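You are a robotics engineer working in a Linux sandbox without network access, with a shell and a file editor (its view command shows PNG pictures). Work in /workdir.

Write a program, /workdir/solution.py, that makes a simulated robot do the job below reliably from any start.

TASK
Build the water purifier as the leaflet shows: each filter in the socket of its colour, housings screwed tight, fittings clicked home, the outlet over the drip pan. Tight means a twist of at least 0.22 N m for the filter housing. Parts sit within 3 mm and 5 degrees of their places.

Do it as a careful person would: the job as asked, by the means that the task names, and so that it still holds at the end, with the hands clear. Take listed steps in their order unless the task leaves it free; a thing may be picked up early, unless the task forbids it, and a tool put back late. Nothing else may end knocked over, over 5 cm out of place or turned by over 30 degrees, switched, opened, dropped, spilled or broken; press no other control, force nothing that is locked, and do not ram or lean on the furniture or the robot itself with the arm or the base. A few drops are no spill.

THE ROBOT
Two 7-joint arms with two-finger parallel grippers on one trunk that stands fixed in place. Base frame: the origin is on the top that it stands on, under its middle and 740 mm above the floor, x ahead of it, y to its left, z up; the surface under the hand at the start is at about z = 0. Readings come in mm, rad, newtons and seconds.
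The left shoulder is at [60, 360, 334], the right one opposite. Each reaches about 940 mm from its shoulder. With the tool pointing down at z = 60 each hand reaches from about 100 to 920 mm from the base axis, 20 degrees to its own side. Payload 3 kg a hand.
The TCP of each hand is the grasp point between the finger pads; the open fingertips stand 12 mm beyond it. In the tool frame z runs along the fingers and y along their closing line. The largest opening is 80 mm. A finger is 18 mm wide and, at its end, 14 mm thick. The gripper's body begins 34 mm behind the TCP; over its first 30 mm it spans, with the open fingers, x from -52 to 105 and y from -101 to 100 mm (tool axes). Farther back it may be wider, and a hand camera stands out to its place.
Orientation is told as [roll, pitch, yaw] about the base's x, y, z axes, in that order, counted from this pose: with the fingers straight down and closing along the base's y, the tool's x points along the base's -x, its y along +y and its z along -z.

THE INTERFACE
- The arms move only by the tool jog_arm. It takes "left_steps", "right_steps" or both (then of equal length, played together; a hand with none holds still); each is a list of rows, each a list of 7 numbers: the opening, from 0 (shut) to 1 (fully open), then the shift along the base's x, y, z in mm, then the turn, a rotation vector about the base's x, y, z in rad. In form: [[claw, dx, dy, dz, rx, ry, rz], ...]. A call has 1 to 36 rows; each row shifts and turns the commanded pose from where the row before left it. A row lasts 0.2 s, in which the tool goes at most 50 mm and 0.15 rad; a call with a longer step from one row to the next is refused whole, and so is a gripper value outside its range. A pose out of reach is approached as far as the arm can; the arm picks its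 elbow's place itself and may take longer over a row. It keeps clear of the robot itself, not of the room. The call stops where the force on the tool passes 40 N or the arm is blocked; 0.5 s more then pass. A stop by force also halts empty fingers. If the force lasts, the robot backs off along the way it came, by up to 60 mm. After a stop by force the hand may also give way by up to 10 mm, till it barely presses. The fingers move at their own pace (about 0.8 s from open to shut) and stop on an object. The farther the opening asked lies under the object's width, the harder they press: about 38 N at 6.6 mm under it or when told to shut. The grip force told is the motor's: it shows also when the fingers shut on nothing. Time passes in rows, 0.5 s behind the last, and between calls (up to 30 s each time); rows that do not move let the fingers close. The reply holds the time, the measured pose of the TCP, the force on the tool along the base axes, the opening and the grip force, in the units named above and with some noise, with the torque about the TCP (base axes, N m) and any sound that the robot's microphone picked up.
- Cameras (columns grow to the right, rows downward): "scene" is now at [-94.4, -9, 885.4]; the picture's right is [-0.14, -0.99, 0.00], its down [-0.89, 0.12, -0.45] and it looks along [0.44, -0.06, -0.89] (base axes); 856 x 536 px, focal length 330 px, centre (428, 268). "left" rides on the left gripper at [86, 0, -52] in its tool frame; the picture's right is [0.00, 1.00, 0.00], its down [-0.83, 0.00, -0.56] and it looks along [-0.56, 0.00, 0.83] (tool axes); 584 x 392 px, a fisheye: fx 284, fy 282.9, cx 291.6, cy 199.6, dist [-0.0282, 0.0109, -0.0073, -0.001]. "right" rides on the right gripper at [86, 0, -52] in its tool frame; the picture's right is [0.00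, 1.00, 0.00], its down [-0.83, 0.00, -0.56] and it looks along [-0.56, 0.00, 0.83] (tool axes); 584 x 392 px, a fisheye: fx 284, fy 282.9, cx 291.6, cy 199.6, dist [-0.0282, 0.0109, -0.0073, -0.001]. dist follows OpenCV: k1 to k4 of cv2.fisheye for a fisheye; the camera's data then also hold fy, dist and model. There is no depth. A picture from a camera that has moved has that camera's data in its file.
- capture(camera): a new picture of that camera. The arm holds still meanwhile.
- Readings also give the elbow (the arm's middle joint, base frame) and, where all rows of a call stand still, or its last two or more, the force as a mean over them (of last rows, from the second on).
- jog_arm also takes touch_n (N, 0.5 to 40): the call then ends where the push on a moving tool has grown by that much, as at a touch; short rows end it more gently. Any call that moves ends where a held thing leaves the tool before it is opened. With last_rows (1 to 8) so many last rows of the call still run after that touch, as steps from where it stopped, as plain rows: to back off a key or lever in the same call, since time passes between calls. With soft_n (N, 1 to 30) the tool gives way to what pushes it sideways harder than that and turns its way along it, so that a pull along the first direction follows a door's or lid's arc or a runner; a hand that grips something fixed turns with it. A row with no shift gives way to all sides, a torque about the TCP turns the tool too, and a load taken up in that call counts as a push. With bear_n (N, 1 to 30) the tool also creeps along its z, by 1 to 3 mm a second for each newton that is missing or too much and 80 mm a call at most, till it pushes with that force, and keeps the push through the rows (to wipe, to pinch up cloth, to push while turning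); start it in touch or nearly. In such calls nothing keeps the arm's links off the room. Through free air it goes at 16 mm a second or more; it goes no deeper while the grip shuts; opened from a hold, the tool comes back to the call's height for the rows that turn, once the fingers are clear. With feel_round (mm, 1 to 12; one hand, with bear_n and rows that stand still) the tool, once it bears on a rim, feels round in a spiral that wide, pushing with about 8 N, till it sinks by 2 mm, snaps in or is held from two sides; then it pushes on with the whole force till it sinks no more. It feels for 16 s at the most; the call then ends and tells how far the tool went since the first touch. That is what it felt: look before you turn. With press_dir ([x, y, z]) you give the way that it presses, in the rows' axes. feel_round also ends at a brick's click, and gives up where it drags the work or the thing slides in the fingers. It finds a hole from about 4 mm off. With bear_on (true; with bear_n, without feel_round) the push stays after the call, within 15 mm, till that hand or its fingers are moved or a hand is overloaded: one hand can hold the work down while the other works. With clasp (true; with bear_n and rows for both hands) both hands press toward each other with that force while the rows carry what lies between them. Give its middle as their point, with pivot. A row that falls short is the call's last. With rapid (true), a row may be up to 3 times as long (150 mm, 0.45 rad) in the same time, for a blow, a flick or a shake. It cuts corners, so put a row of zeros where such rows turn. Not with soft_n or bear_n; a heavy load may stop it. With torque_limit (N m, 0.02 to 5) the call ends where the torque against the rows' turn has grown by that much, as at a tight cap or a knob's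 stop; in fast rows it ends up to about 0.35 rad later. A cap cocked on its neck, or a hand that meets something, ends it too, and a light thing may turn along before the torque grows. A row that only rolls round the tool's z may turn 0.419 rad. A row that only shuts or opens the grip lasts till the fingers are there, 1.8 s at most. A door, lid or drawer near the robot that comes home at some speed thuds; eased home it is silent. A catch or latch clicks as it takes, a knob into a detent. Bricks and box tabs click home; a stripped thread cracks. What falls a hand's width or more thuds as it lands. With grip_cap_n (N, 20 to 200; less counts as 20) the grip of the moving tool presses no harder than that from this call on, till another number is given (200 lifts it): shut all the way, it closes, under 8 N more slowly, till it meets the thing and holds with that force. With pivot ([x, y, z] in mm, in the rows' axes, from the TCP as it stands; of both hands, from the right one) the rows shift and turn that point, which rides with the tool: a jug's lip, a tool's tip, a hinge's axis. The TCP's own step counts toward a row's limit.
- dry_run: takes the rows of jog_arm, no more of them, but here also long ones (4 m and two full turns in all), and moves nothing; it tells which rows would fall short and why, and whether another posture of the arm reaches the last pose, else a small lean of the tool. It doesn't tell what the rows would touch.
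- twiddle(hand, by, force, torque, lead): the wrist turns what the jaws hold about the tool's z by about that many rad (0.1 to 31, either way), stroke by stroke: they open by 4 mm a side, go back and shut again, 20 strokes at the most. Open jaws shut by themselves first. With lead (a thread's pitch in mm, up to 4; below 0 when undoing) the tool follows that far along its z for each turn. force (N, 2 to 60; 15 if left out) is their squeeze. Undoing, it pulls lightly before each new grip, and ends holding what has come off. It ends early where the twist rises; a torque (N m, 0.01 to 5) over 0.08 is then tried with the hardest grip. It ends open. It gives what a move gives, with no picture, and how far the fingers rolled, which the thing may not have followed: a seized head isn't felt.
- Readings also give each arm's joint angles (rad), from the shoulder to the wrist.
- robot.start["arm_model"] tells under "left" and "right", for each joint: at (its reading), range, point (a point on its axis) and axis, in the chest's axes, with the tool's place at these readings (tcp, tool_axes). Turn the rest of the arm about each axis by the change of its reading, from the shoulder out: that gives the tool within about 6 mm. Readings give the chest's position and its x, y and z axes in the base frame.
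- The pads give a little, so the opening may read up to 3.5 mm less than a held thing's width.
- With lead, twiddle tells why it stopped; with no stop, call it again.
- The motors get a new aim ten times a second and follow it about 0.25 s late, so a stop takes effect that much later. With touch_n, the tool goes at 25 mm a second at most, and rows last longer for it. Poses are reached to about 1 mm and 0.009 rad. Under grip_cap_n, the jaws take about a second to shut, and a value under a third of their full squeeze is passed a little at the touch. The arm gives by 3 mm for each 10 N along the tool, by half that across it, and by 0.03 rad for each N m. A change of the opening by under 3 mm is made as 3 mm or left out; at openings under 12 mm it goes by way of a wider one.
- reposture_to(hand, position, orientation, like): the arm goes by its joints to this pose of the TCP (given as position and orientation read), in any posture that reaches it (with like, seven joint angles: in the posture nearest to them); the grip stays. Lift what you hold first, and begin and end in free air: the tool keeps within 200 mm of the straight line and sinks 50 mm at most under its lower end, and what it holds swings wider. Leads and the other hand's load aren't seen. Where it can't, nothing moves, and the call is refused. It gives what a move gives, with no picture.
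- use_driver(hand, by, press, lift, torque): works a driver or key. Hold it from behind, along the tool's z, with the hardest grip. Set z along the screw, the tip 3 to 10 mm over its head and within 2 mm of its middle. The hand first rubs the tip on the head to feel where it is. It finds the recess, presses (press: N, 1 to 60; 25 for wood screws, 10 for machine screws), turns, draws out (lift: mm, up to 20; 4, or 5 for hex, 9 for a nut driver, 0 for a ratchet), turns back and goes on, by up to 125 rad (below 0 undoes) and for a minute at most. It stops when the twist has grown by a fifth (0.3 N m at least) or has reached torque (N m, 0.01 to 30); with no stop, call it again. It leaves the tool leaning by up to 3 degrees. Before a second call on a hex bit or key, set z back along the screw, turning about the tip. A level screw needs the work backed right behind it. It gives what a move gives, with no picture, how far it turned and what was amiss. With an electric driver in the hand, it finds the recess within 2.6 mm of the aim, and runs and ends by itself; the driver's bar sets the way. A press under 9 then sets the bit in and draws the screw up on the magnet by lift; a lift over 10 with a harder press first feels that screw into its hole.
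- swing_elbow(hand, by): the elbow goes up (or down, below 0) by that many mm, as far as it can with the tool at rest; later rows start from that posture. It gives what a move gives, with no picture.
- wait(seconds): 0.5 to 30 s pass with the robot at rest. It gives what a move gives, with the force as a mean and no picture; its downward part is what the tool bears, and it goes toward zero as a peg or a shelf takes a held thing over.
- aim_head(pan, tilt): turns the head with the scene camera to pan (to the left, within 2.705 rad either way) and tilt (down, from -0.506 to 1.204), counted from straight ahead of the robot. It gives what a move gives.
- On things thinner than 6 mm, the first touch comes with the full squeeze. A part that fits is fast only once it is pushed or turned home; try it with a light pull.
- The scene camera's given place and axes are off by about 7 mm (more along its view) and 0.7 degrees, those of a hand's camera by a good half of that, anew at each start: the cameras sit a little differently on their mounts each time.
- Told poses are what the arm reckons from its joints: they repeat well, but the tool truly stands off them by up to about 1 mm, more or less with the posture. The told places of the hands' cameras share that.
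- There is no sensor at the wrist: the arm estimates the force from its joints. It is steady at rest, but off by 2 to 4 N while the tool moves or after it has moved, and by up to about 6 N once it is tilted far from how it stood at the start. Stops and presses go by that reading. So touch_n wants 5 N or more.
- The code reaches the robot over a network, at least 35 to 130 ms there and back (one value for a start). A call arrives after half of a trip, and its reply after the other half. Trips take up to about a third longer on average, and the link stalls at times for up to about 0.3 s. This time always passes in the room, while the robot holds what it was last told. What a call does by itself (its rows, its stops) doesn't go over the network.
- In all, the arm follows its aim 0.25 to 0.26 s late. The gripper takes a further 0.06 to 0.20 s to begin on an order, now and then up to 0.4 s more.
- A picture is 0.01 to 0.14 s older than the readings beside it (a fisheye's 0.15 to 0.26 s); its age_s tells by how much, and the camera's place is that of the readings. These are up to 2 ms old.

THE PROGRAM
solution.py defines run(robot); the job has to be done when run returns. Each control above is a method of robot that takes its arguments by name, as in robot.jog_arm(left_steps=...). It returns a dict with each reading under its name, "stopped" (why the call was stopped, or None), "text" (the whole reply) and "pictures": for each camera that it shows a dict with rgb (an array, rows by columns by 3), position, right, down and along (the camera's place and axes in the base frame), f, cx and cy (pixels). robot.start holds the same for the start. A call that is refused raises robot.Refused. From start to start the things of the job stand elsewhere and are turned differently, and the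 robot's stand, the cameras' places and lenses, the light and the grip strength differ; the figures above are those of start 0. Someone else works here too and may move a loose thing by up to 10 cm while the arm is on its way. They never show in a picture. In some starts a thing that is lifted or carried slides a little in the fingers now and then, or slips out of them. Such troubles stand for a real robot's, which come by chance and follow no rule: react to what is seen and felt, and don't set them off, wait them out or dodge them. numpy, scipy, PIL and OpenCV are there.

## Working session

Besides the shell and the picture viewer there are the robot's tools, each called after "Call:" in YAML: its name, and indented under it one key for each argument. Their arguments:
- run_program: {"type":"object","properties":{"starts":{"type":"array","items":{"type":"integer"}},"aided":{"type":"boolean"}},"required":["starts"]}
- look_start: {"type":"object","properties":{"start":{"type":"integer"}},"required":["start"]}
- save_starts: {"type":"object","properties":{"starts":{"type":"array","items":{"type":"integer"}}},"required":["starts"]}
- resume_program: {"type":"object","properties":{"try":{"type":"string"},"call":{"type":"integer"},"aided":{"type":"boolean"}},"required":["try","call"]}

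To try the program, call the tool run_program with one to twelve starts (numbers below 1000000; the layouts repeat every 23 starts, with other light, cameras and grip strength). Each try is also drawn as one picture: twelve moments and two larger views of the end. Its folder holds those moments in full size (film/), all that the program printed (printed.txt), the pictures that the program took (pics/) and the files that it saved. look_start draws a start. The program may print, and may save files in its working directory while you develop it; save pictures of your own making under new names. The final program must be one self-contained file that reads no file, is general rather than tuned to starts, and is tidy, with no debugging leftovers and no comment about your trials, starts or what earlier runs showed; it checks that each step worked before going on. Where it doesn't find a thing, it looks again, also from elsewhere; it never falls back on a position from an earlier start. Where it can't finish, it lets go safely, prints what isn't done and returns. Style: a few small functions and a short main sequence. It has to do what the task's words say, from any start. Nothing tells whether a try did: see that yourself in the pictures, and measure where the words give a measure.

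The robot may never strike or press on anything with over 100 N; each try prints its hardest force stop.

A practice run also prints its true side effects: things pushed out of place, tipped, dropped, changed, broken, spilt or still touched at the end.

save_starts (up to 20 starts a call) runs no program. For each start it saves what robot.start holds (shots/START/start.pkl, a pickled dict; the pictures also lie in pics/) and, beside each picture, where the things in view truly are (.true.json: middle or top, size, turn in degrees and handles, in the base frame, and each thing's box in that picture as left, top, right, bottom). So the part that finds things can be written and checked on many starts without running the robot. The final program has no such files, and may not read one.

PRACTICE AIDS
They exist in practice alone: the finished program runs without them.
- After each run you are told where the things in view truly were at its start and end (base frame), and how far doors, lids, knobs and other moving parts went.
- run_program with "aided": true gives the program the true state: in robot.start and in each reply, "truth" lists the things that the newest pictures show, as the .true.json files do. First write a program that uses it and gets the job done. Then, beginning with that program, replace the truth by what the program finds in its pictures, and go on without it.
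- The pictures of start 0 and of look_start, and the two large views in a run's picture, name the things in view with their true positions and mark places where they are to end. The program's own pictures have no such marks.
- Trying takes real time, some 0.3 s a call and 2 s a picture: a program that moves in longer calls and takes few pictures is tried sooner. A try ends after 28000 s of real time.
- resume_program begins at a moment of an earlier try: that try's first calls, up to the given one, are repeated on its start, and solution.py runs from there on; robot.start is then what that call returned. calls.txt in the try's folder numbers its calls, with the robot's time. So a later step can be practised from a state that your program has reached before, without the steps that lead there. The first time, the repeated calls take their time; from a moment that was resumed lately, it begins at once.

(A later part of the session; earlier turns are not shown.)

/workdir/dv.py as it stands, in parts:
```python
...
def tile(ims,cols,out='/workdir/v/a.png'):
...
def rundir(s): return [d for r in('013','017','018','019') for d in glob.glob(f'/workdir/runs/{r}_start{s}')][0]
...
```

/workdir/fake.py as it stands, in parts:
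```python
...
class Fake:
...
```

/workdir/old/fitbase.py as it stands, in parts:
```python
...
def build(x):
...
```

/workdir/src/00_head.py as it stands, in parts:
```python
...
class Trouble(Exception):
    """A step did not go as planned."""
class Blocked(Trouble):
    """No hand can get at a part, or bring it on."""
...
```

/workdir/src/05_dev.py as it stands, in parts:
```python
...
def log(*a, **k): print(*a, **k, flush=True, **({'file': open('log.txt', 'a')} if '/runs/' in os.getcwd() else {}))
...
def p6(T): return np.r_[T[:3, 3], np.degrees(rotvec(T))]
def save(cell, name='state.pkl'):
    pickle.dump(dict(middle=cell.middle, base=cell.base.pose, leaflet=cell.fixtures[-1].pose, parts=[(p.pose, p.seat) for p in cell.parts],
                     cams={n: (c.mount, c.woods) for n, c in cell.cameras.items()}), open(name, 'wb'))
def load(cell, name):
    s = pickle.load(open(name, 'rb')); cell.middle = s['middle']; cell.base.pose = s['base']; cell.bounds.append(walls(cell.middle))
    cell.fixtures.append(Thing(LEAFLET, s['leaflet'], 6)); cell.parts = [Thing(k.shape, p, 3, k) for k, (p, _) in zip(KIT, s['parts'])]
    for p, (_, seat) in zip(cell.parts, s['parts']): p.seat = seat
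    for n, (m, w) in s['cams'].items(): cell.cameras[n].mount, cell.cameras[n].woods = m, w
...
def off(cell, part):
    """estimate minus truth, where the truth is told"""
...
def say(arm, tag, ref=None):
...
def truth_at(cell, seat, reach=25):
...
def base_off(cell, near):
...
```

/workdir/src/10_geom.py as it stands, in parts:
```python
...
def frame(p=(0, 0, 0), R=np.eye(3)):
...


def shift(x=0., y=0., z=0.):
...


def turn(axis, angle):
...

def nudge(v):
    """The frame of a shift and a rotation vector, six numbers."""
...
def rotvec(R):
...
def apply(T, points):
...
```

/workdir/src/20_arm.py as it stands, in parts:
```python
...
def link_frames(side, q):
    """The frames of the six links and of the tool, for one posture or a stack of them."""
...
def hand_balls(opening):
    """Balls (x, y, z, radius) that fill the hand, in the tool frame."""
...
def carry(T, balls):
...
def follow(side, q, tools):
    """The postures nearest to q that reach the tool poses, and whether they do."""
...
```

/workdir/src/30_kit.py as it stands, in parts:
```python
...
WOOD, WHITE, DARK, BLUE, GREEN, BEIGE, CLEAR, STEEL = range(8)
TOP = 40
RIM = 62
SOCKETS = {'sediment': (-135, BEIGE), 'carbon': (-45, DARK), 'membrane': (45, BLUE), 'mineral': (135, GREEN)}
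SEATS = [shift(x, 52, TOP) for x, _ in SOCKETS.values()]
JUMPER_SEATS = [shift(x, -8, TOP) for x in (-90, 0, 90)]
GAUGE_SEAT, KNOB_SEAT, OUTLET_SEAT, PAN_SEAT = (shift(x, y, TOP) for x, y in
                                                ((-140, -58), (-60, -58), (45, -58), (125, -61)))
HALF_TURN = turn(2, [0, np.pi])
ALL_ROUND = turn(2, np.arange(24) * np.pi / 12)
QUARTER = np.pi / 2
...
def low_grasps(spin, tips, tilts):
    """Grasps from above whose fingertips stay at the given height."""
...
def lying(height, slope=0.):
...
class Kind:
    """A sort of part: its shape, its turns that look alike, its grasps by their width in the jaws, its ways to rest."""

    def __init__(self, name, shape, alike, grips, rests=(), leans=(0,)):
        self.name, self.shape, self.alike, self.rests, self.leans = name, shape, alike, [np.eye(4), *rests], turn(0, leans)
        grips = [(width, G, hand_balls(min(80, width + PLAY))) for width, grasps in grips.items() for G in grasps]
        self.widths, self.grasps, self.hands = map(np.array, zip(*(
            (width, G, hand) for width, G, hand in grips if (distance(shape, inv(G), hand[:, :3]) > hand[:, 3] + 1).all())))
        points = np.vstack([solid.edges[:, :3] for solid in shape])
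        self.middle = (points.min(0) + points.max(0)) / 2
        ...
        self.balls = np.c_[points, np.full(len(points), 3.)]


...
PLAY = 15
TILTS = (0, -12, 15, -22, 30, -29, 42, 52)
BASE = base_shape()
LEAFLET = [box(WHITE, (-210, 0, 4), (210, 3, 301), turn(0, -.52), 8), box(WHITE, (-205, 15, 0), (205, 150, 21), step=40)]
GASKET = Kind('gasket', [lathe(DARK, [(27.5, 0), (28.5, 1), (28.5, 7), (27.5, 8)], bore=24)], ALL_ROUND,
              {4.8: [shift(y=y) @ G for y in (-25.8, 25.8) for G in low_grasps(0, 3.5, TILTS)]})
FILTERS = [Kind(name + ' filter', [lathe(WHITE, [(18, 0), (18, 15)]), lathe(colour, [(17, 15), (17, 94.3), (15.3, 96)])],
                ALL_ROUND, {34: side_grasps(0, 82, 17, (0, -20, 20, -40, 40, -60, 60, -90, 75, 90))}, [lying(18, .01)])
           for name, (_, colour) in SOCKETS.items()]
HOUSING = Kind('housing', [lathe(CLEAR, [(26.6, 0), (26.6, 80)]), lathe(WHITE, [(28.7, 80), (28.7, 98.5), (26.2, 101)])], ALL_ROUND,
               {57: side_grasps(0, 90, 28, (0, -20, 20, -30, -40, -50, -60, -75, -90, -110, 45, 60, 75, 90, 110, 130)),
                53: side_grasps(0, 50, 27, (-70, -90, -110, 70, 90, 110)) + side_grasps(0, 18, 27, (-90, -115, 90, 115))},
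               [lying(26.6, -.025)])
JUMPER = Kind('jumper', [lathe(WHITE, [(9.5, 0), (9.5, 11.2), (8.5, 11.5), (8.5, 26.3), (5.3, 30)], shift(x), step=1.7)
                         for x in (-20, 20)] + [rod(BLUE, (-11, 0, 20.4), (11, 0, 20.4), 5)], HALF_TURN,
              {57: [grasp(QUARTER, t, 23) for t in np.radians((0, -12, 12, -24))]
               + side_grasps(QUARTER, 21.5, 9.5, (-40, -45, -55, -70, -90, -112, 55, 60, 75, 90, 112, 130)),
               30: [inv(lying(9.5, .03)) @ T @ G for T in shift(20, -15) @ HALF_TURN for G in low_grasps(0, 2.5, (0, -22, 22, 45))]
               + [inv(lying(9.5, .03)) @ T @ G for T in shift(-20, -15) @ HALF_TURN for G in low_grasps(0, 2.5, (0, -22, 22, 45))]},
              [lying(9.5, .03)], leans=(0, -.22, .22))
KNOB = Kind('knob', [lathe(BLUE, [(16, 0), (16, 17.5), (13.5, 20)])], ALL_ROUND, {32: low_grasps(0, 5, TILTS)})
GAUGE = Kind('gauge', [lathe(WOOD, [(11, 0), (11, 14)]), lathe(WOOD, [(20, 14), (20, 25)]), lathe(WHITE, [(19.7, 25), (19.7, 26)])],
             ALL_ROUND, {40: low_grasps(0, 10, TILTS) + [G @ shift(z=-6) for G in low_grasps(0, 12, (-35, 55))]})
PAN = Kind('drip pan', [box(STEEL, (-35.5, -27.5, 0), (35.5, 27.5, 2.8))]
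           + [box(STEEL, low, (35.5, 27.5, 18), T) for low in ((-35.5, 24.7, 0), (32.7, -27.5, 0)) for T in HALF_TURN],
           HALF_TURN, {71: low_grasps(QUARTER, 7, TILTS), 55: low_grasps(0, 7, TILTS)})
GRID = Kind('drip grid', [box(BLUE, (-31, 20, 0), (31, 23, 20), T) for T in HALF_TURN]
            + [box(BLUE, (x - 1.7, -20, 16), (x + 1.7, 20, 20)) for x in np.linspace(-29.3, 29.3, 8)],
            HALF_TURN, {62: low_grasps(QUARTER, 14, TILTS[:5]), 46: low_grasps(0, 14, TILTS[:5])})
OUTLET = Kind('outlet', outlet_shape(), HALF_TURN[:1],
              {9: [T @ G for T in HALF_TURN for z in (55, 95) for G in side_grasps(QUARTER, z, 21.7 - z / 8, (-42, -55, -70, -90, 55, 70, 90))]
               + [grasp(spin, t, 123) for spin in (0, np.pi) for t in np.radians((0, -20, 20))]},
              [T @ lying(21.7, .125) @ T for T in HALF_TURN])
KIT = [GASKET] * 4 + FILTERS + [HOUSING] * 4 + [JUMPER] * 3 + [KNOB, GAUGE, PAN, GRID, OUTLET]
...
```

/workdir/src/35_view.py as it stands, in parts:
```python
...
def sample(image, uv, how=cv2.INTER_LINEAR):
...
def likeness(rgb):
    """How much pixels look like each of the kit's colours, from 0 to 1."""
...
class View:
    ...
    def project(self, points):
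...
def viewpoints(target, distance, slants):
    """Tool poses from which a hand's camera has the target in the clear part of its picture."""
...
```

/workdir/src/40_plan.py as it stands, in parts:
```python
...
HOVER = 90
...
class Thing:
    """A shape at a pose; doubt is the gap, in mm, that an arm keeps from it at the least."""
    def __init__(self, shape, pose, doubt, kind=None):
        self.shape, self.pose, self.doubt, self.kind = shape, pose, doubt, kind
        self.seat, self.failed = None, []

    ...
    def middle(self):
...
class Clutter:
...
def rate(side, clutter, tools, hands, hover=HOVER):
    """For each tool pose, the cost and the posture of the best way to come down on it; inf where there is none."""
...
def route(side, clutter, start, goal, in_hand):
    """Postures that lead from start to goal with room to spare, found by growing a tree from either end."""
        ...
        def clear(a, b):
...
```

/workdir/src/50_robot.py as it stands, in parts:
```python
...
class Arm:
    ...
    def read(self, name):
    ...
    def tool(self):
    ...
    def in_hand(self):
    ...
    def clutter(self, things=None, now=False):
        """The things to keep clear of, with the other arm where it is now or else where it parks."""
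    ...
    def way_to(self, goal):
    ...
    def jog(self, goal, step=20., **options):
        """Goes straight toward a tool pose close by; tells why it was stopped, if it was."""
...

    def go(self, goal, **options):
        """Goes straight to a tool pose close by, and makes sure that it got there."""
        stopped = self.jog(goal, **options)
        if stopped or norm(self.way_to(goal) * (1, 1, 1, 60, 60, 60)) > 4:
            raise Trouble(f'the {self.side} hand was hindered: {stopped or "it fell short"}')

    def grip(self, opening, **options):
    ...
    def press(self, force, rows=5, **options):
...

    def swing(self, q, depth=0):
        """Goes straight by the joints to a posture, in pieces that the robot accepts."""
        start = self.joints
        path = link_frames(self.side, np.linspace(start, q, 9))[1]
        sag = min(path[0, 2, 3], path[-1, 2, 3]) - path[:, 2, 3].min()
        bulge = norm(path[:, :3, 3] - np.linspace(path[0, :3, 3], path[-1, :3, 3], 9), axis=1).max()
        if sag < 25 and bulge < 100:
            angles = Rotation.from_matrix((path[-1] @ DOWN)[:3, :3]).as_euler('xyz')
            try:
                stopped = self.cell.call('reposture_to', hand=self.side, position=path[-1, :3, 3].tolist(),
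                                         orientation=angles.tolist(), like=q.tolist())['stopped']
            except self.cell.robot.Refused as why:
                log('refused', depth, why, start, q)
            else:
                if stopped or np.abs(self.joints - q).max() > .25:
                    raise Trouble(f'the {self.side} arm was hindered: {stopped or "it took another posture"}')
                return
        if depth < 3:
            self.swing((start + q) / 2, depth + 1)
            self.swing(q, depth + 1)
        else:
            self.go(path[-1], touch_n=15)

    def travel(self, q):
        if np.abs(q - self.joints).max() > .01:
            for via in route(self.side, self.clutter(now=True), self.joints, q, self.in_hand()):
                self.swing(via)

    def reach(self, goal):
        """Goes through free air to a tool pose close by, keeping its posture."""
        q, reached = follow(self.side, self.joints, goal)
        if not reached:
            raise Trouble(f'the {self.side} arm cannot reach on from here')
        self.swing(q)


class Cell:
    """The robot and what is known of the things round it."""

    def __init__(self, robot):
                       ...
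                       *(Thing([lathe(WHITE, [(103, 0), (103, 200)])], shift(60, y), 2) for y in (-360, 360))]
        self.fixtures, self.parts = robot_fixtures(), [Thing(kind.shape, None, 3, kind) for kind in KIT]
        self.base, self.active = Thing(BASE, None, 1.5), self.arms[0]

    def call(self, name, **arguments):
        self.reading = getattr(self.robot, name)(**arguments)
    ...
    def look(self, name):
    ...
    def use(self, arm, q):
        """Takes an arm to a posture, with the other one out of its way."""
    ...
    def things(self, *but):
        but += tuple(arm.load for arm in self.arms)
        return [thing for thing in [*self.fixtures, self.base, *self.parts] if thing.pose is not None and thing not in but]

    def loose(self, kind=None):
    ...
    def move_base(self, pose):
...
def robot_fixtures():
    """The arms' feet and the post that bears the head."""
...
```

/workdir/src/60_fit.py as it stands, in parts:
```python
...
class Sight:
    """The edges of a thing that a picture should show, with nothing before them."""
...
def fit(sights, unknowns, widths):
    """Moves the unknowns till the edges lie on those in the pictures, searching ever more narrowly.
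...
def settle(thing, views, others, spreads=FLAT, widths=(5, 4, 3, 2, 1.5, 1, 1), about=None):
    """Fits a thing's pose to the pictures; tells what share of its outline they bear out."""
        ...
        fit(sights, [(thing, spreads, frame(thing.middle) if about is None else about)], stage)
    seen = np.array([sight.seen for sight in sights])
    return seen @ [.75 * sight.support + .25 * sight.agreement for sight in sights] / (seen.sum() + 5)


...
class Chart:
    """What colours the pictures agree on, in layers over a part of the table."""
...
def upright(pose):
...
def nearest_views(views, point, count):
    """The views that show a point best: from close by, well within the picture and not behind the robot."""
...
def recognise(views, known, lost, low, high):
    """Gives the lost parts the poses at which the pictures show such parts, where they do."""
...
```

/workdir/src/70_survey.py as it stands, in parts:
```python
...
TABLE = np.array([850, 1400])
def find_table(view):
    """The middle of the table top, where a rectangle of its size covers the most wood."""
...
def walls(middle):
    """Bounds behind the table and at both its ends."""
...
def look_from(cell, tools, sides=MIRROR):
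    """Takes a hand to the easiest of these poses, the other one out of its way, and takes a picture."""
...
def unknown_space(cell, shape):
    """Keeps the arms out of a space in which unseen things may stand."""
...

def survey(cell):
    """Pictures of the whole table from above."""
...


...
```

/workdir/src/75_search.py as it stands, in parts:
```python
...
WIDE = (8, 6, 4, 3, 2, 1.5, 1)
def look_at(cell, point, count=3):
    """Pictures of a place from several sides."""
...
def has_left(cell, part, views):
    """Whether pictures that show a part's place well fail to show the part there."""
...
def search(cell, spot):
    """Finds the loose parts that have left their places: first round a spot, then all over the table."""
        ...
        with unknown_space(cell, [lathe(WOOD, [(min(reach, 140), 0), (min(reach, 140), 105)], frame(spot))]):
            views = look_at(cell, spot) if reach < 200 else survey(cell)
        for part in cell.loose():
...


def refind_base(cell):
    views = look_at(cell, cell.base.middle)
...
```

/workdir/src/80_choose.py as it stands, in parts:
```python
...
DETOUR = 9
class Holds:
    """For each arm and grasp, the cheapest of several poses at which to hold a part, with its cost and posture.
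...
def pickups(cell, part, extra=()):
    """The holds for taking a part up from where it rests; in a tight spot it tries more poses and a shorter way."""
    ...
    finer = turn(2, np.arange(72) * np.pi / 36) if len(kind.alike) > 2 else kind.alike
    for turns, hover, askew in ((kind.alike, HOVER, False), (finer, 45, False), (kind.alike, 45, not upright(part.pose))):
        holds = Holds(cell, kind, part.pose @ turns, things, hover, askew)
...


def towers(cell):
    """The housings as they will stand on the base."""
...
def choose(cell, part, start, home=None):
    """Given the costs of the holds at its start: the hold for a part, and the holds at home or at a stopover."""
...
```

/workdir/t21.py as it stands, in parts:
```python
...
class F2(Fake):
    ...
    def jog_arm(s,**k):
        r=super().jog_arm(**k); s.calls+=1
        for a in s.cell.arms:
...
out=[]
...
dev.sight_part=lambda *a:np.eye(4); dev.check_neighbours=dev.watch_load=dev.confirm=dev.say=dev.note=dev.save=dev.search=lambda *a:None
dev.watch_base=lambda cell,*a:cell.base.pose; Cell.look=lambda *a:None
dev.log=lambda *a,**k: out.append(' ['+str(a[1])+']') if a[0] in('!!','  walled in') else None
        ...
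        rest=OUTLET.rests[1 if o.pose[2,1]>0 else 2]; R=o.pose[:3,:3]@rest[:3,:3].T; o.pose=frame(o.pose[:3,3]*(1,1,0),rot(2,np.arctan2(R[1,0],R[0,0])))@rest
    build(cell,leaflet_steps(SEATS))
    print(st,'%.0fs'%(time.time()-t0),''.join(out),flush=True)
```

```bash
cd /workdir; cp -r src src_023; python - <<'E'
import re
def sub(f,a,b,n=1):
    s=open('src/'+f).read(); assert s.count(a)>=1,(f,a); open('src/'+f,'w').write(s.replace(a,b) if n==0 else s.replace(a,b,n))
K='30_kit.py'
sub(K,'''    """A sort of part: its shape, its turns that look alike, its grasps by their width in the jaws, its ways to rest."""

    def __init__(self, name, shape, alike, grips, rests=(), leans=(0,)):
        self.name, self.shape, self.alike, self.rests, self.leans = name, shape, alike, [np.eye(4), *rests], turn(0, leans)
''','''    """A sort of part: its shape, its turns that look alike, its grasps by their width in the jaws, its ways to rest,
    the squeeze in N that it takes, and the blur in mm with which a picture shows its foot in the hand."""

    def __init__(self, name, shape, alike, grips, rests=(), leans=(0,), squeeze=200, blur=2.5):
        self.name, self.shape, self.alike, self.rests, self.leans = name, shape, alike, [np.eye(4), *rests], turn(0, leans)
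        self.squeeze, self.blur = squeeze, blur
''')
sub(K,"for G in low_grasps(0, 3.5, TILTS)]})","for G in low_grasps(0, 3.5, TILTS)]}, squeeze=20, blur=.6)")
sub(K,"[lying(26.6, -.025)])","[lying(26.6, -.025)], blur=6)")
sub(K,"grasp(QUARTER, t, 23) for t in","grasp(QUARTER, t, 19) for t in")
sub(K,"leans=(0, -.22, .22))","leans=(0, -.22, .22), squeeze=20, blur=1.2)")
sub(K,"{32: low_grasps(0, 5, TILTS)})","{32: low_grasps(0, 5, TILTS)}, blur=2)")
sub(K,"55: low_grasps(0, 7, TILTS)})","55: low_grasps(0, 7, TILTS)}, blur=2)")
sub(K,"46: low_grasps(0, 14, TILTS[:5])})","46: low_grasps(0, 14, TILTS[:5])}, blur=1.2)")
sub('40_plan.py',"self.seat, self.failed = None, []","self.seat, self.failed, self.seen = None, [], 0.")
sub('60_fit.py','''    seen = np.array([sight.seen for sight in sights])
    return seen @ [.75 * sight.support + .25 * sight.agreement for sight in sights] / (seen.sum() + 5)''','''    thing.seen = sum(sight.seen for sight in sights)
    return sum(sight.seen * (.75 * sight.support + .25 * sight.agreement) for sight in sights) / (thing.seen + 5)''')
R='50_robot.py'
s=open('src/'+R).read()
a=s.index('    def swing(self'); b=s.index('class Cell:')
s=s[:a]+'''    def swing(self, q, depth=0):
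        """Goes straight by the joints to a posture, in pieces that the robot accepts; tells whether it took that one."""
        start = self.joints
        path = link_frames(self.side, np.linspace(start, q, 9))[1]
        sag = min(path[0, 2, 3], path[-1, 2, 3]) - path[:, 2, 3].min()
        bulge = norm(path[:, :3, 3] - np.linspace(path[0, :3, 3], path[-1, :3, 3], 9), axis=1).max()
        if sag < 25 and bulge < 100:
            angles = Rotation.from_matrix((path[-1] @ DOWN)[:3, :3]).as_euler('xyz')
            with contextlib.suppress(self.cell.robot.Refused):
                if stopped := self.cell.call('reposture_to', hand=self.side, position=path[-1, :3, 3].tolist(),
                                             orientation=angles.tolist(), like=q.tolist())['stopped']:
                    raise Trouble(f'the {self.side} arm was hindered: {stopped}')
                if np.abs(self.joints - q).max() > .25: log('  posture', start, q, self.joints)
                return np.abs(self.joints - q).max() < .25
            log('refused', depth, start, q)
        if depth < 3:
            return self.swing((start + q) / 2, depth + 1) and self.swing(q, depth + 1)
        self.go(path[-1], touch_n=15)
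        return True

    def travel(self, q):
        """Goes round the clutter to a posture, and plans anew where the arm takes another one on the way."""
        for _ in range(4):
            if np.abs(q - self.joints).max() < .01 or all(
                    map(self.swing, route(self.side, self.clutter(now=True), self.joints, q, self.in_hand()))):
                return
        self.check_at(link_frames(self.side, q)[1])

    def reach(self, goal):
        """Goes through free air to a tool pose close by, keeping its posture."""
        for _ in range(3):
            q, reached = follow(self.side, self.joints, goal)
            if not reached or self.swing(q):
                break
        self.check_at(goal)


'''+s[b:]
s=s.replace('''    def go(self, goal, **options):
        """Goes straight to a tool pose close by, and makes sure that it got there."""
        stopped = self.jog(goal, **options)
        if stopped or norm(self.way_to(goal) * (1, 1, 1, 60, 60, 60)) > 4:
            raise Trouble(f'the {self.side} hand was hindered: {stopped or "it fell short"}')
''','''    def check_at(self, goal):
        if norm(self.way_to(goal) * (1, 1, 1, 60, 60, 60)) > 4:
            raise Trouble(f'the {self.side} hand did not get to its place')

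    def go(self, goal, **options):
        """Goes straight to a tool pose close by, and makes sure that it got there."""
        if stopped := self.jog(goal, **options):
            raise Trouble(f'the {self.side} hand was hindered: {stopped}')
        self.check_at(goal)
''')
s=s.replace('''        self.fixtures, self.parts = robot_fixtures(), [Thing(kind.shape, None, 3, kind) for kind in KIT]
        self.base, self.active = Thing(BASE, None, 1.5), self.arms[0]
''','''        self.fixtures, self.parts = robot_fixtures(), [Thing(kind.shape, None, 3, kind) for kind in KIT]
        self.base, self.leaflet = Thing(BASE, None, 1.5), Thing(LEAFLET, None, 6)
        self.active, self.middle = self.arms[0], None
''')
s=s.replace('''        return [thing for thing in [*self.fixtures, self.base, *self.parts] if thing.pose is not None and thing not in but]
''','''        things = [*self.fixtures, self.leaflet, self.base, *self.parts]
        return [thing for thing in things if thing.pose is not None and thing not in but]
''')
open('src/'+R,'w').write(s)
sub('05_dev.py',"leaflet=cell.fixtures[-1].pose","leaflet=cell.leaflet.pose")
sub('05_dev.py',"cell.fixtures.append(Thing(LEAFLET, s['leaflet'], 6));","cell.leaflet.pose = s['leaflet'];")
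sub('80_choose.py','''    for turns, hover, askew in ((kind.alike, HOVER, False), (finer, 45, False), (kind.alike, 45, not upright(part.pose))):''',
'''    swivels = kind is not JUMPER and not upright(part.pose)
    for turns, hover, askew in ((kind.alike, HOVER, False), (finer, 45, False), (kind.alike, 45, swivels)):''')
E
python - <<'E'
s=open('/workdir/src/70_survey.py').read()
a=s.index('def survey(cell)'); 
s=s[:a]+'''def unknown_table(cell):
    return unknown_space(cell, [box(WOOD, (-100, -1200, 0), (900, 1200, 110), step=5000),
                                box(WOOD, (560, -1200, 0), (900, 1200, 290), step=5000)])


def get_ready(cell):
    """Parks the arms and finds the table."""
    for arm in cell.arms:
        x, y, z = arm.tool[:3, 3]
        arm.jog(shift(min(0, 560 - x), 0, max(0, 450 - z)) @ arm.tool, step=40)
    with unknown_table(cell):
        for arm in cell.arms:
            arm.travel(PARKED)
    cell.call('aim_head', pan=0, tilt=1.15)
    cell.middle = find_table(cell.look('scene'))
    cell.bounds.append(walls(cell.middle))


def survey(cell, scatter=0):
    """Pictures of the whole table from above; with scatter, from other places each time."""
    views, random = [], np.random.default_rng()
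    for k, y in enumerate(np.linspace(-560, 560, 5)):
        for x in (-190, 130)[::(-1) ** k]:
            spot = cell.middle + (x, y, 0) + random.uniform(-scatter, scatter, 3) * (1, 1, 0)
            views.append(look_from(cell, viewpoints(spot, 440, [0, .2, -.2]), ['left' if spot[1] > 0 else 'right']))
    return [view for view in views if view]


def base_matches(cell, views, yaws, count):
    chart = Chart(views, cell.fixtures, cell.middle[:2] - TABLE / 2, cell.middle[:2] + TABLE / 2, (20, 38, 56), 8.)
    return chart.matches(BASE, np.eye(4), 215, yaws, count)


def find_base(cell, views):
    matches = base_matches(cell, views, np.arange(0, 2 * np.pi, .05), 1)
    if not matches or matches[0][0] < .45:
        raise Trouble('the purifier base is not to be seen')
    cell.move_base(matches[0][1])


def circle_base(cell):
    """Pictures of the base from several sides, with either hand."""
    views = []
    for arm in sorted(cell.arms, key=lambda arm: -norm(arm.joints - PARKED)):
        for k, spins in enumerate(np.array([[8, 7, 6, 5], [2, 3, 1, 4], [22, 21, 23, 20], [16, 17, 18, 19]])):
            tools = viewpoints(cell.base.middle + (0, 0, TOP), (270, 230)[k % 2], (0, .25, .5))
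            views.append(look_from(cell, tools.reshape(24, -1, 4, 4)[spins].reshape(-1, 4, 4), [arm.side]))
    return [view for view in views if view]


def calibrate(cell, views):
    """Fits the base's pose and the hand cameras' seats on their mounts to pictures of the base."""
    base = cell.base
    for widths, slack in (((7, 6, 5, 4, 3), .01), ((3, 2, 2, 1.5), .1), ((1.5, 1, 1), .1)):
        unknowns = [(base, (20, 20, .1, .0005, .0005, .1), frame(base.middle))]
        unknowns += [(cell.cameras[side], (4, 4, 6, .008, .008, .008), None) for side in MIRROR]
        unknowns += [(view, np.repeat([slack, slack / 1000], 3), None) for view in views]
        fit(sights := [Sight(view, base, cell.fixtures) for view in views], unknowns, widths)
    log('base', p6(cell.base.pose), [p6(cell.cameras[side].mount) for side in MIRROR], np.round([sight.support for sight in sights], 2))
    if np.percentile([sight.support for sight in sights], 25) < .4:
        raise Trouble('the pictures do not agree on the place of the base')


def find_leaflet(cell, views):
    chart = Chart(views, cell.things(), cell.middle[:2] + (0, -400), cell.middle[:2] + (380, 400), (6, 20), 10.)
    matches = chart.matches(LEAFLET, np.eye(4), 250, np.arange(-.5, .5, .03) - QUARTER, 6)
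    guesses = [Thing(LEAFLET, pose, 6) for _, pose in matches]
    support = [settle(guess, nearest_views(views, guess.middle, 4), cell.things(), widths=(10, 8, 6, 4, 3, 2, 1.5))
               for guess in guesses]
    log('leaflet', np.round(support, 2))
    if max(support, default=0) < .4:
        raise Trouble('the leaflet is not to be seen')
    cell.leaflet.pose = guesses[np.argmax(support)].pose


def filter_seats(cell, views):
    """For each filter, the seat of the socket that has its colour."""
    rims = (cell.base.pose @ np.array(SEATS)[:, None] @ ALL_ROUND @ shift(20.8, 0, RIM - TOP))[..., :3, 3]
    looks = sum((likeness(sample(view.rgb, view.project(rims))) * sample(view.open, view.project(rims))[..., None]).mean(1)
                for view in views)
    colours = [colour for _, colour in SOCKETS.values()]
    log('sockets', (looks[:, colours] / len(views)).round(2).tolist())
    return [SEATS[k] for k in max(itertools.permutations(range(4)), key=lambda order: looks[order, colours].sum())]


def take_stock(cell, scatter):
    """Finds the base, the leaflet and the parts; returns the seats of the filters."""
    cell.base.pose = cell.leaflet.pose = None
    for camera in cell.cameras.values():
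        camera.mount = np.eye(4)
    with unknown_table(cell):
        views = survey(cell, scatter)
        find_base(cell, views)
        close = circle_base(cell)
    calibrate(cell, close + nearest_views(views, cell.base.middle, 6))
    find_leaflet(cell, views + close)
    recognise(views + close, cell.things(), cell.parts, cell.middle[:2] - TABLE / 2 + 20, cell.middle[:2] + TABLE / 2 - 20)
    save(cell, 'survey.pkl')
    return filter_seats(cell, close)


def look_round(cell):
    """Takes stock of the table, again from other places if need be; returns the seats of the filters."""
    get_ready(cell)
    for scatter in (0, 60):
        with contextlib.suppress(Trouble):
            return take_stock(cell, scatter)
    return take_stock(cell, 60)
'''
open('/workdir/src/70_survey.py','w').write(s)

s=open('/workdir/src/75_search.py').read()
s=s.replace("if reach < 200 else survey(cell)","if reach < 200 else survey(cell, 60)")
a=s.index('def refind_base')
s=s[:a]+'''def sight_base(cell, views, pose):
    """The base as pictures show it near a pose, and what share of its outline they bear out."""
    guess = Thing(BASE, pose, 0)
    others = [Thing(part.shape, pose @ inv(cell.base.pose) @ part.pose, 2) for part in cell.parts if part.seat is not None]
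    others += cell.fixtures + [part for part in cell.loose() if part.pose is not None]
    return guess, settle(guess, views, others, (6, 6, .15, .001, .001, .03), WIDE)


def refind_base(cell):
    """Measures the base's pose anew, since it may slide or be moved; returns the pictures."""
    views, before = look_at(cell, cell.base.middle + (0, 0, TOP)), cell.base.pose
    guess, support = sight_base(cell, views, before)
    if support < .5:
        yaws = np.arctan2(before[1, 0], before[0, 0]) + np.arange(-.8, .8, .04)
        poses = [before] + [pose for _, pose in base_matches(cell, views, yaws, 4)]
        guess, support = max((sight_base(cell, views, pose) for pose in poses), key=lambda pair: pair[1])
    log('    refind base %.2f' % support, p6(inv(before) @ guess.pose))
    if support < .4:
        raise Trouble('the purifier base is not to be seen')
    cell.move_base(guess.pose)
    log('    ', base_off(cell, 0))
    return views


def base_stays(cell, views):
    guess, support = sight_base(cell, views, cell.base.pose)
    corners = np.array([(-150, 0, TOP), (150, 0, TOP)])
    log('    base %.2f' % support, p6(inv(cell.base.pose) @ guess.pose)[[0, 1, 5]], base_off(cell, 0))
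    return support > .5 and norm(apply(guess.pose, corners) - apply(cell.base.pose, corners), axis=1).max() < 1.6
'''
open('/workdir/src/75_search.py','w').write(s)
E
cat > src/85_handle.py <<'E'


# ---------------------------------------------------------------- handling parts

def hover_over(arm, tool, q, height):
    arm.cell.use(arm, follow(arm.side, q, shift(z=height) @ tool)[0])


def check_neighbours(cell, view, point, *but):
    for part in cell.loose():
        if part in cell.things(*but) and norm(part.middle - point) < 200 and has_left(cell, part, [view]):
            part.pose = None
            raise Trouble(f'the {part.kind.name} has been moved')


def sight_part(cell, part, view):
    """Measures a part's pose anew from close by; tells how that differs from the pose that was planned for."""
    before, reverse = part.pose, frame(part.middle) @ HALF_TURN[1] @ frame(-part.middle)
    guesses = [Thing(part.shape, pose, 0, part.kind) for pose in [before] + [reverse @ before] * (not upright(before))]
    support = [settle(guess, [view], cell.things(part), widths=WIDE) - .08 * k for k, guess in enumerate(guesses)]
    if max(support) > .4:
        part.pose = guesses[np.argmax(support)].pose
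    log('  sight', part.kind.name, np.round(support, 2), (part.pose - before)[:3, 3], off(cell, part))
    if max(support) <= .4 or norm(part.pose[:3, 3] - before[:3, 3]) > 8:
        raise Trouble(f'the {part.kind.name} is not where it was')
    return part.pose @ inv(before)


def take(cell, part, hold, start):
    """Looks at a part from above, grips it and lifts it; returns the arm."""
    arm, kind = cell.arms[hold[0]], part.kind
    grasp, width = kind.grasps[hold[1]], kind.widths[hold[1]]
    log('  take', kind.name, arm.side, 't%.0f' % cell.reading['time'], 'grasp', hold[1], 'w', width, 'lean %.0f' % np.degrees(np.arccos(-(start.poses[hold] @ grasp)[2, 2])), 'hover', start.hover, 'open', start.openings[hold[1]])
    part.failed.append(hold)
    arm.grip(start.openings[hold[1]])
    hover_over(arm, start.poses[hold] @ grasp, start.q[hold], start.hover)
    view = cell.look(arm.side)
    pose = sight_part(cell, part, view) @ start.poses[hold]
    check_neighbours(cell, view, part.middle, part)
    arm.reach(shift(z=min(start.hover, 27 + part.middle[2] * 2 - (pose @ grasp)[2, 3])) @ pose @ grasp)
    arm.go(pose @ grasp, touch_n=8)
    arm.grip(0, grip_cap_n=kind.squeeze)
    log('    gap', arm.gap, arm.read('finger_force'), p6(inv(pose @ grasp) @ arm.tool))
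    if not max(width - 4, 1) < arm.gap < width + 2.5:
        raise Trouble(f'the fingers did not close on the {kind.name}')
    arm.load, arm.held, arm.hold = part, inv(arm.tool) @ pose, hold
    arm.jog(shift(z=start.hover) @ arm.tool, step=25)
    part.failed.clear()
    return arm


def watch_load(arm, view):
    """Follows a load that has slid in the fingers, as far as the picture tells that from its blur."""
    part = arm.load
    part.pose = arm.tool @ arm.held
    guess = Thing(part.shape, part.pose, 0, part.kind)
    support = settle(guess, [view], [], (4, .3, 4, .012, .1, .05), (10, 7, 5, 3, 2, 1.5, 1), arm.tool)
    change = inv(part.pose) @ guess.pose
    change = np.r_[change[:3, 3], rotvec(change)]
    plain = np.abs(change) > np.r_[part.kind.blur * np.array([1, 1, 2]), .09, .09, .03]
    log('    held %.2f' % support, p6(nudge(change)), plain * 1, 'fit', off(arm.cell, guess), 'pick', off(arm.cell, part))
    if support > .35:
        arm.held = arm.held @ nudge(change * plain)


def withdraw(arm):
    """Takes the hand off its work by the way that leaves most room."""
    back, up = -arm.tool[:3, 2], np.array([0, 0, 1.])
    ways = np.array([60 * up, 45 * up + 25 * back, 20 * up + 50 * back, 60 * back])
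    paths = frame(ways[:, None] * np.linspace(.1, 1, 10)[:, None]) @ arm.tool
    room = arm.clutter(now=True).room(carry(paths, hand_balls(arm.gap))).min(-1)
    reached = follow(arm.side, np.tile(arm.joints, (len(ways), 1)), paths[:, -1])[1]
    arm.jog(paths[np.argmax(np.minimum(room, 1.5).sum(1) + 5 * reached + ways[:, 2] / 200), -1], step=15)


def let_go(arm, pose):
    """Opens the fingers, leaving the load at a pose, and withdraws."""
    part, arm.load, part.pose = arm.load, None, pose
    arm.grip(min(80, part.kind.widths[arm.hold[1]] + PLAY))
    withdraw(arm)


def lower(arm, goal, step=3):
    """Lowers the load toward a pose till it touches, and a little farther if it does not."""
    arm.jog(shift(z=-6) @ goal @ inv(arm.held), step=step, touch_n=6)


def set_down(arm, stop):
    """Sets the load down at a stopover and looks where it has come to rest."""
    cell, part, goal = arm.cell, arm.load, stop.poses[arm.hold]
    hover_over(arm, goal @ inv(arm.held), stop.q[arm.hold], stop.hover)
    arm.reach(shift(z=25) @ goal @ inv(arm.held))
    view = cell.look(arm.side)
    watch_load(arm, view)
    check_neighbours(cell, view, goal[:3, 3])
    arm.go(shift(z=15) @ goal @ inv(arm.held))
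    lower(arm, goal)
    say(arm, 'down', goal)
    let_go(arm, frame(goal[:3, 3], rot(2, np.arctan2(goal[1, 0], goal[0, 0]))) if upright(goal) else goal)
    sight_part(cell, part, cell.look(arm.side))


def shelve(cell, part):
    """Moves a part to a free spot."""
    start = pickups(cell, part)
    hold, stop = choose(cell, part, start.costs)
    set_down(take(cell, part, hold, start), stop)
E
cat > src/88_seat.py <<'E'


# ---------------------------------------------------------------- putting parts in

TIGHT = .55
TAPS = frame(1.4 * ALL_ROUND[[0, 12, 4, 16, 8, 20], :3, 0])


def height(arm, goal):
    return (arm.tool @ arm.held - goal)[2, 3]


def drop_on(arm, goal, slack):
    """Lowers a gasket round its socket till the fingertips meet the rim."""
    lower(arm, goal, 2)
    say(arm, 'touch', goal)


def tap(arm, goal):
    lower(arm, goal)
    say(arm, 'touch', goal)
    arm.press(9)
    say(arm, 'bear', goal)


def slide_in(arm, goal, slack):
    """Lowers a part into its seat; where it stops on a rim, tries a little to each side and then feels round."""
    tap(arm, goal)
    for aside in [*TAPS, np.eye(4)]:
        if height(arm, goal) > slack:
            arm.go(shift(z=height(arm, goal) + 4) @ aside @ goal @ inv(arm.held))
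            tap(arm, aside @ goal)
    if height(arm, goal) > slack:
        arm.press(10, feel_round=4)
        say(arm, 'feel', goal)
        arm.press(9)
        say(arm, 'bear', goal)
    if not -9 < height(arm, goal) < slack + 1.5:
        raise Trouble(f'the {arm.load.kind.name} does not go into its seat')


def push_in(arm, goal, slack):
    """Pushes a filter into its socket till it sinks no more."""
    slide_in(arm, goal, slack)
    for force in (18, 22, 22, 25, 25):
        before = height(arm, goal)
        arm.press(force)
        say(arm, 'push', goal)
        if force > 18 and before - height(arm, goal) < .5:
            break
    if height(arm, goal) > slack / 2:
        raise Trouble(f'the {arm.load.kind.name} does not go home')


def click_in(arm, goal, slack):
    """Pushes a fitting onto its pegs, harder and harder, till it is heard to click."""
    arm.cell.heard = ''
    slide_in(arm, goal, slack)
    arm.grip(0, grip_cap_n=200)
    for push in (lambda: arm.press(22), lambda: arm.press(28), lambda: arm.press(30, feel_round=2),
                 lambda: arm.jog(shift(z=-4) @ arm.tool, step=.5)):
        if 'snap' not in arm.cell.heard:
            push()
            say(arm, 'push', goal)
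    if 'snap' not in arm.cell.heard:
        raise Trouble(f'the {arm.load.kind.name} does not click')


def screw_tight(cell, step):
    """Grips a housing's cap from above and turns it down its thread till the twist rises."""
    housing = step.part
    tools = housing.pose @ ALL_ROUND @ grasp(0, 0, 94)
    rated = [rate(arm.side, arm.clutter(cell.things(housing)), tools, hand_balls(72), 45) for arm in cell.arms]
    side = np.argmin([np.minimum(costs, 5).mean() + .2 * (arm is not cell.active) for arm, (costs, _) in zip(cell.arms, rated)])
    arm, (costs, q) = cell.arms[side], rated[side]
    if np.isinf(costs.min()):
        raise Blocked('no hand can reach the cap of the housing', housing)
    k = np.argmin(costs + .5 * (q[:, 6] + .8) ** 2)
    log('  screw', arm.side, '%.1f' % costs[k], q[k])
    arm.grip(72, grip_cap_n=200)
    hover_over(arm, tools[k], q[k], 45)
    arm.reach(shift(z=25) @ tools[k])
    arm.go(tools[k], touch_n=8)
    for _ in range(3):
        reply = cell.call('twiddle', hand=arm.side, by=10, force=30, torque=TIGHT, lead=4)
        step.rolled += float(re.search(r'fingers rolled: (\S+)', reply['text'])[1])
        step.tight = step.rolled > 14 and 'twist' in (reply['stopped'] or '')
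        housing.seat = step.seat @ shift(z=step.stop * max(0, 1 - step.rolled / 15))
        housing.pose = cell.base.pose @ housing.seat
        log('    rolled %.1f' % step.rolled, 't%.0f' % reply['time'], (arm.tool - tools[k])[:3, 3])
        if step.tight or step.rolled > 19:
            break
    arm.jog(shift(z=50) @ arm.tool)
    if not step.tight:
        raise Trouble('the housing does not screw tight')


def sight_seat(arm, view, goal):
    """Corrects a pose on the base by where the picture shows the sockets and pegs round it."""
    cell, near = arm.cell, goal[:3, 3]
    whole, support = sight_base(cell, [view], cell.base.pose)
    log('    whole %.2f n%d' % (support, whole.seen), (whole.pose @ inv(cell.base.pose) @ goal - goal)[:2, 3], base_off(cell, near))
    if whole.seen > 20 and (support < .33 or norm(whole.pose @ inv(cell.base.pose) @ goal - goal) > 6):
        raise Trouble('the base has been moved')
    shape = [solid for solid in BASE[1:] if norm((cell.base.pose @ solid.at)[:3, 3] - near) < 125]
    guesses = [Thing(shape, shift(*start) @ cell.base.pose, 0) for start in ((0, 0), (3, 0), (-3, 0), (0, 3), (0, -3))]
    support = [settle(guess, [view], cell.things(cell.base) + [arm.load], (3, 3, .3, .001, .001, .005),
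                      (12, 9, 6, 4, 3, 2, 1.5, 1), frame(near)) for guess in guesses]
    seen = guesses[np.argmax(support)].pose @ inv(cell.base.pose) @ goal
    log('    close %.2f' % max(support), (seen - goal)[:3, 3])
    return seen if max(support) > .4 and norm((seen - goal)[:3, 3]) < 3 else goal


def sits(cell, part, views):
    """Whether pictures show a part in its seat. A gasket that hangs on the socket's rim is given that pose."""
    guess, others = Thing(part.shape, cell.base.pose @ part.seat, 0, part.kind), cell.things(part)
    support = settle(guess, views, others, (1.5, 1.5, 1, .02, .02, .02), (4, 3, 2, 1.5, 1, 1))
    log('    sits %.2f' % support, p6(inv(cell.base.pose @ part.seat) @ guess.pose))
    part.pose = cell.base.pose @ part.seat
    if part.kind is not GASKET:
        return support > .33
    hung = [Thing(part.shape, part.pose @ T @ shift(3.5, 0, 16.5) @ turn(1, .42), 0, GASKET) for T in ALL_ROUND[::3]]
    hangs = [settle(guess, views, others, (2, 2, 2, .1, .1, .1), (7, 5, 4, 3, 2, 1.5, 1)) for guess in hung]
    log('    hangs %.2f' % max(hangs))
    if max(hangs) > max(.45, support + .1):
        part.pose = hung[np.argmax(hangs)].pose
        return False
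    return support > .45
E
cat > src/90_build.py <<'E'


# ---------------------------------------------------------------- building

class Step:
    """A part's seat on the base and how it is put in. Counted up from the seat: entry is where the part meets the
    base, stop where the hand lets go of it, and slack how much higher it may seem to be once it has gone in."""

    def __init__(self, name, kind, seat, put_in, entry, stop=0., slack=5.):
        self.name, self.kind, self.seat, self.put_in = name, kind, seat, put_in
        self.entry, self.stop, self.slack = entry, stop, slack
        self.part, self.rolled, self.tight = None, 0., kind is not HOUSING


def leaflet_steps(sockets):
    """The steps in the leaflet's order, given the seat of each filter."""
    return ([Step(f'gasket {k}', GASKET, seat, drop_on, 22, 20.5) for k, seat in enumerate(SEATS, 1)]
            + [Step(kind.name, kind, seat, push_in, 22, slack=14) for kind, seat in zip(FILTERS, sockets)]
            + [Step(f'housing {k}', HOUSING, seat @ shift(z=8), slide_in, 88, 10, 2.5) for k, seat in enumerate(SEATS, 1)]
            + [Step(f'jumper {k}', JUMPER, seat, click_in, 9) for k, seat in enumerate(JUMPER_SEATS, 1)]
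            + [Step('gauge', GAUGE, GAUGE_SEAT, click_in, 9), Step('knob', KNOB, KNOB_SEAT, click_in, 9),
               Step('drip pan', PAN, PAN_SEAT, slide_in, 5, slack=2), Step('drip grid', GRID, PAN_SEAT @ shift(z=4), slide_in, 14, 3),
               Step('outlet', OUTLET, OUTLET_SEAT @ turn(2, -.018), click_in, 9)])


def make_room(cell, step):
    """Before a tall part goes in, moves the parts away that it would wall in."""
    for part in cell.loose() if step.kind in (*FILTERS, HOUSING) else ():
        if part in cell.things() and part.kind not in FILTERS and norm(part.middle - (cell.base.pose @ step.seat)[:3, 3]) < 220:
            if pickups(cell, part, towers(cell)).costs.min() > pickups(cell, part).costs.min() + 2.5:
                log('  walled in', part.kind.name, part.middle)
                shelve(cell, part)


def fetch(cell, step):
    """Brings a part over its seat, by way of stopovers where it needs a new grasp; returns the arm and the pose."""
    kind, parts = step.kind, [part for part in cell.loose(step.kind) if part.pose is not None]
    parts = [part for part in parts if part.pose[2, 3] > TOP] or parts
    if not parts:
        raise Trouble(f'no {kind.name} is to be seen')
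    for _ in range(4):
        seats = cell.base.pose @ step.seat @ shift(z=step.stop) @ kind.alike
        home = Holds(cell, kind, seats, cell.things(*parts[:len(parts) == 1]), step.entry - step.stop + 45)
        part, start = min(((part, pickups(cell, part)) for part in parts),
                          key=lambda pair: min((pair[1].costs + home.costs).min(), pair[1].costs.min() + 2 * DETOUR))
        hold, goal = choose(cell, part, start.costs, home)
        arm, parts = take(cell, part, hold, start), [part]
        if goal is home:
            hover_over(arm, home.poses[hold] @ inv(arm.held), home.q[hold], home.hover)
            return arm, home.poses[hold]
        set_down(arm, goal)
    raise Trouble(f'no good grasp of the {kind.name}')


def place(cell, step):
    """Fetches a part, lines it up with its seat by a picture of both, and puts it in."""
    arm, goal = fetch(cell, step)
    over = shift(z=step.entry - step.stop)
    arm.reach(shift(z=12) @ over @ goal @ inv(arm.held))
    view = cell.look(arm.side)
    watch_load(arm, view)
    goal = sight_seat(arm, view, goal)
    arm.go(shift(z=5) @ over @ goal @ inv(arm.held))
    step.put_in(arm, goal, step.slack)
    step.part, arm.load.seat = arm.load, step.seat @ shift(z=0 if step.tight else step.stop)
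    step.part.doubt = 2
    let_go(arm, cell.base.pose @ step.part.seat)


def confirm(cell, step):
    """Looks whether the part sits and the base has stayed: from where the hand is, and if need be from all round."""
    part, views = step.part, [cell.look(cell.active.side)]
    if not (base_stays(cell, views) and sits(cell, part, views) or sits(cell, part, refind_base(cell))):
        part.seat, step.part = None, None
        raise Trouble(f'the {part.kind.name} does not sit in its place')
    truth_at(cell, part.seat, 12)


def install(cell, step):
    if step.part is None:
        make_room(cell, step)
        place(cell, step)
    if not step.tight:
        screw_tight(cell, step)
    confirm(cell, step)


def unblock(cell, part):
    """Moves the neighbour that is most in the way of a part."""
    def hindrance(other):
        pose, other.pose = other.pose, None
        cost, other.pose = pickups(cell, part).costs.min(), pose
        return cost
    near = [other for other in cell.loose() if other in cell.things(part) and norm(other.middle - part.middle) < 260]
    near = [other for other in near if np.isfinite(pickups(cell, other).costs).any()]
    if near:
        shelve(cell, min(near, key=lambda other: (hindrance(other), norm(other.middle - part.middle))))


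def free_hand(arm):
    """Takes a hand off its work, and sets down what it holds."""
    if not arm.load:
        arm.grip(min(80, max(arm.opening, arm.gap + PLAY)))
        return withdraw(arm)
    arm.jog(shift(z=max(30, 130 - (arm.tool @ arm.held)[2, 3] + 30 * (arm.load.kind is HOUSING))) @ arm.tool)
    start = np.full((2, len(arm.load.kind.grasps)), np.inf)
    start[arm.hold] = 0
    set_down(arm, choose(arm.cell, arm.load, start)[1])


def recover(cell, trouble):
    if isinstance(trouble, Blocked) and not cell.active.load:
        return unblock(cell, trouble.part)
    spot = cell.active.tool[:3, 3] * (1, 1, 0)
    free_hand(cell.active)
    refind_base(cell)
    search(cell, spot)


def carry_out(cell, step):
    """Does a step; after trouble it gets its bearings and tries again, several times."""
    trouble = None
    for _ in range(9):
        try:
            if trouble:
                recover(cell, trouble)
            log('STEP', step.name, 't%.0f' % cell.reading['time'])
            return install(cell, step)
        except Trouble as caught:
            trouble = caught
            log('!!', caught, 't%.0f' % cell.reading['time'])
    raise trouble


def give_up(arm):
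    """Empties a hand: at a free spot if it can, else by lowering its load till that rests."""
    with contextlib.suppress(Trouble):
        free_hand(arm)
    if arm.load:
        with contextlib.suppress(Trouble):
            arm.jog(shift(z=-arm.tool[2, 3]) @ arm.tool, touch_n=6)
            let_go(arm, arm.tool @ arm.held)


def run(robot):
    cell, steps = Cell(robot), leaflet_steps(SEATS)
    try:
        steps = leaflet_steps(look_round(cell))
        if any(part.pose is None for part in cell.parts):
            search(cell, cell.base.middle)
        while steps:
            carry_out(cell, steps[0])
            save(cell)
            steps.pop(0)
    except (Trouble, robot.Refused) as trouble:
        print(f'Stopped because {trouble}. Not done: {", ".join(step.name for step in steps)}.')
        give_up(cell.active)
    for arm in cell.arms:
        with contextlib.suppress(Trouble):
            arm.travel(PARKED)
E
cat > solution.py <<'E'
import sys; sys.path.insert(0,'/workdir')
from dev import *
E
python - <<'E'
s=open('/workdir/t21.py').read()
s=s.replace("dev.watch_base=lambda cell,*a:cell.base.pose;","dev.sight_seat=lambda arm,view,goal:goal; dev.refind_base=lambda *a:None;")
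s=s.replace("    build(cell,leaflet_steps(SEATS))\n","    try:\n        for step in leaflet_steps(SEATS): carry_out(cell,step)\n    except Trouble as e: out.append(' FAILED '+step.name)\n")
s=s.replace("r=super().jog_arm(**k); s.calls+=1","r=super().jog_arm(**k); s.calls+=1")
open('/workdir/t21.py','w').write(s)
E
(timeout 560 python t21.py 8 9 10 > /tmp/a.txt 2>&1 &) ; timeout 560 python t21.py 11 20 21 2>&1 | cut -c1-1200; sleep 5; cut -c1-1200 /tmp/a.txt
```

```text
11 44s  gas:L(1) gas:L(1) gas:L(1) gas:R(1) fil:R(0) fil:L(0) fil:L(0) fil:L(1) hou:R(1) hou:L(1) hou:L57:75/90(4) hou:L53:90/50(5) jum:R(2) jum:R(0) jum:L(1) jum:R(1) [no way to move the jumper] [no way to move the jumper] [no way to move the jumper] [no way to move the jumper] [no way to move the jumper] [no way to move the jumper] [no way to move the jumper] [no way to move the jumper] [no way to move the jumper] FAILED jumper 3
20 50s  gas:L(1) gas:R(1) gas:L(1) gas:L4:52/18(3) fil:R(0) fil:R(0) fil:L(0) fil:L(1) hou:R(0) hou:L(1) hou:L(1) hou:R57:-30/90*_(5) jum:R(1) jum:L(2) jum:R(1) jum:R(1) gau:R(0) kno:R(0) pan:L(1) gri:L(0) out:L(1) out:L(0)
21 70s  gas:R(0) gas:L(0) gas:L(1) gas:L(1) [jumper] jum:L30:-158/15(3) fil:R(1) fil:L(0) fil:R(0) fil:R(0) hou:L(1) hou:L(1) hou:R(0) hou:L(1) jum:R(1) jum:R(0) jum:L(1) jum:L(1) jum:R(0) jum:L(1) jum:L(1) gau:R(1) kno:L(0) pan:R(1) gri:L(0) out:L(2) out:R(1)
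8 66s  gas:L(1) gas:R(1) gas:R(1) gas:R(1) fil:L(1) fil:R(1) fil:L(0) fil:L(0) hou:R(1) hou:L(1) hou:R(1) hou:L(2) hou:R(1) jum:R57:60/22(4) jum:R(1) jum:R(1) jum:L57:-40/22(4) jum:L(1) gau:R(1) kno:R(0) pan:R(0) pan:L(1) gri:L(0) out:L(1) out:L(0)
9 43s  gas:L(1) gas:R(1) gas:L(2) gas:R(2) fil:L(1) fil:R(1) fil:R(1) fil:L(1) hou:L(1) hou:R(1) hou:L(1) hou:L(1) jum:L(1) jum:L(2) jum:L(1) jum:R(1) gau:R(2) kno:L(0) pan:L71:52/21(5) gri:L(2) out:L(3) out:L(0)
10 48s  gas:L(0) gas:R(1) gas:L(1) gas:R(1) fil:L(1) fil:L(1) fil:R(1) fil:L(0) hou:L(0) hou:R(1) hou:L(1) hou:L57:60/90(4) jum:L(1) jum:L(3) jum:L(2) jum:R(1) gau:R(0) kno:R(1) pan:L(0) gri:L(0) out:L(1) out:L(1)
```

```bash
cd /workdir; ls src; cat > t36.py <<'E'
from t23 import *
st=int(sys.argv[1]); cell=Cell(Fake(st)); load(cell,rundir(st)+'/state.pkl')
print('base',p6(cell.base.pose).round(),'leaf',p6(cell.leaflet.pose).round(),'mid',cell.middle)
for p in cell.loose(JUMPER):
    keep=cell.parts; cell.parts=[p]
    h=pickups(cell,p); print(p.middle.round(),'x',p.pose[:3,0].round(2),'z',p.pose[:3,2].round(2),'cost %.1f'%h.costs.min(), 'inbase',apply(inv(cell.base.pose),p.middle[None]).round(), 'inleaf',apply(inv(cell.leaflet.pose),p.middle[None]).round())
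    cell.parts=keep
E
python t36.py 11
```

```text
00_head.py
05_dev.py
10_geom.py
20_arm.py
30_kit.py
35_view.py
40_plan.py
50_robot.py
60_fit.py
70_survey.py
75_search.py
80_choose.py
85_handle.py
88_seat.py
90_build.py
base [335. 150.   0.  -0.  -0. -90.] leaf [571. 149.   0.  -0.  -0. -90.] mid [367.5  153.57   0.  ]
[421. 396.   9.] x [ 0.47 -0.88 -0.  ] z [-0.88 -0.47 -0.03] cost 1.1 inbase [[-246.   86.    9.]] inleaf [[-247. -150.    9.]]
[246. 380.   9.] x [-1.    0.01  0.  ] z [ 0.01  1.   -0.03] cost inf inbase [[-230.  -89.    9.]] inleaf [[-231. -326.    9.]]
[ 355. -327.    9.] x [0.97 0.23 0.  ] z [ 0.23 -0.97 -0.03] cost 0.8 inbase [[477.  20.   9.]] inleaf [[ 476. -216.    9.]]
```

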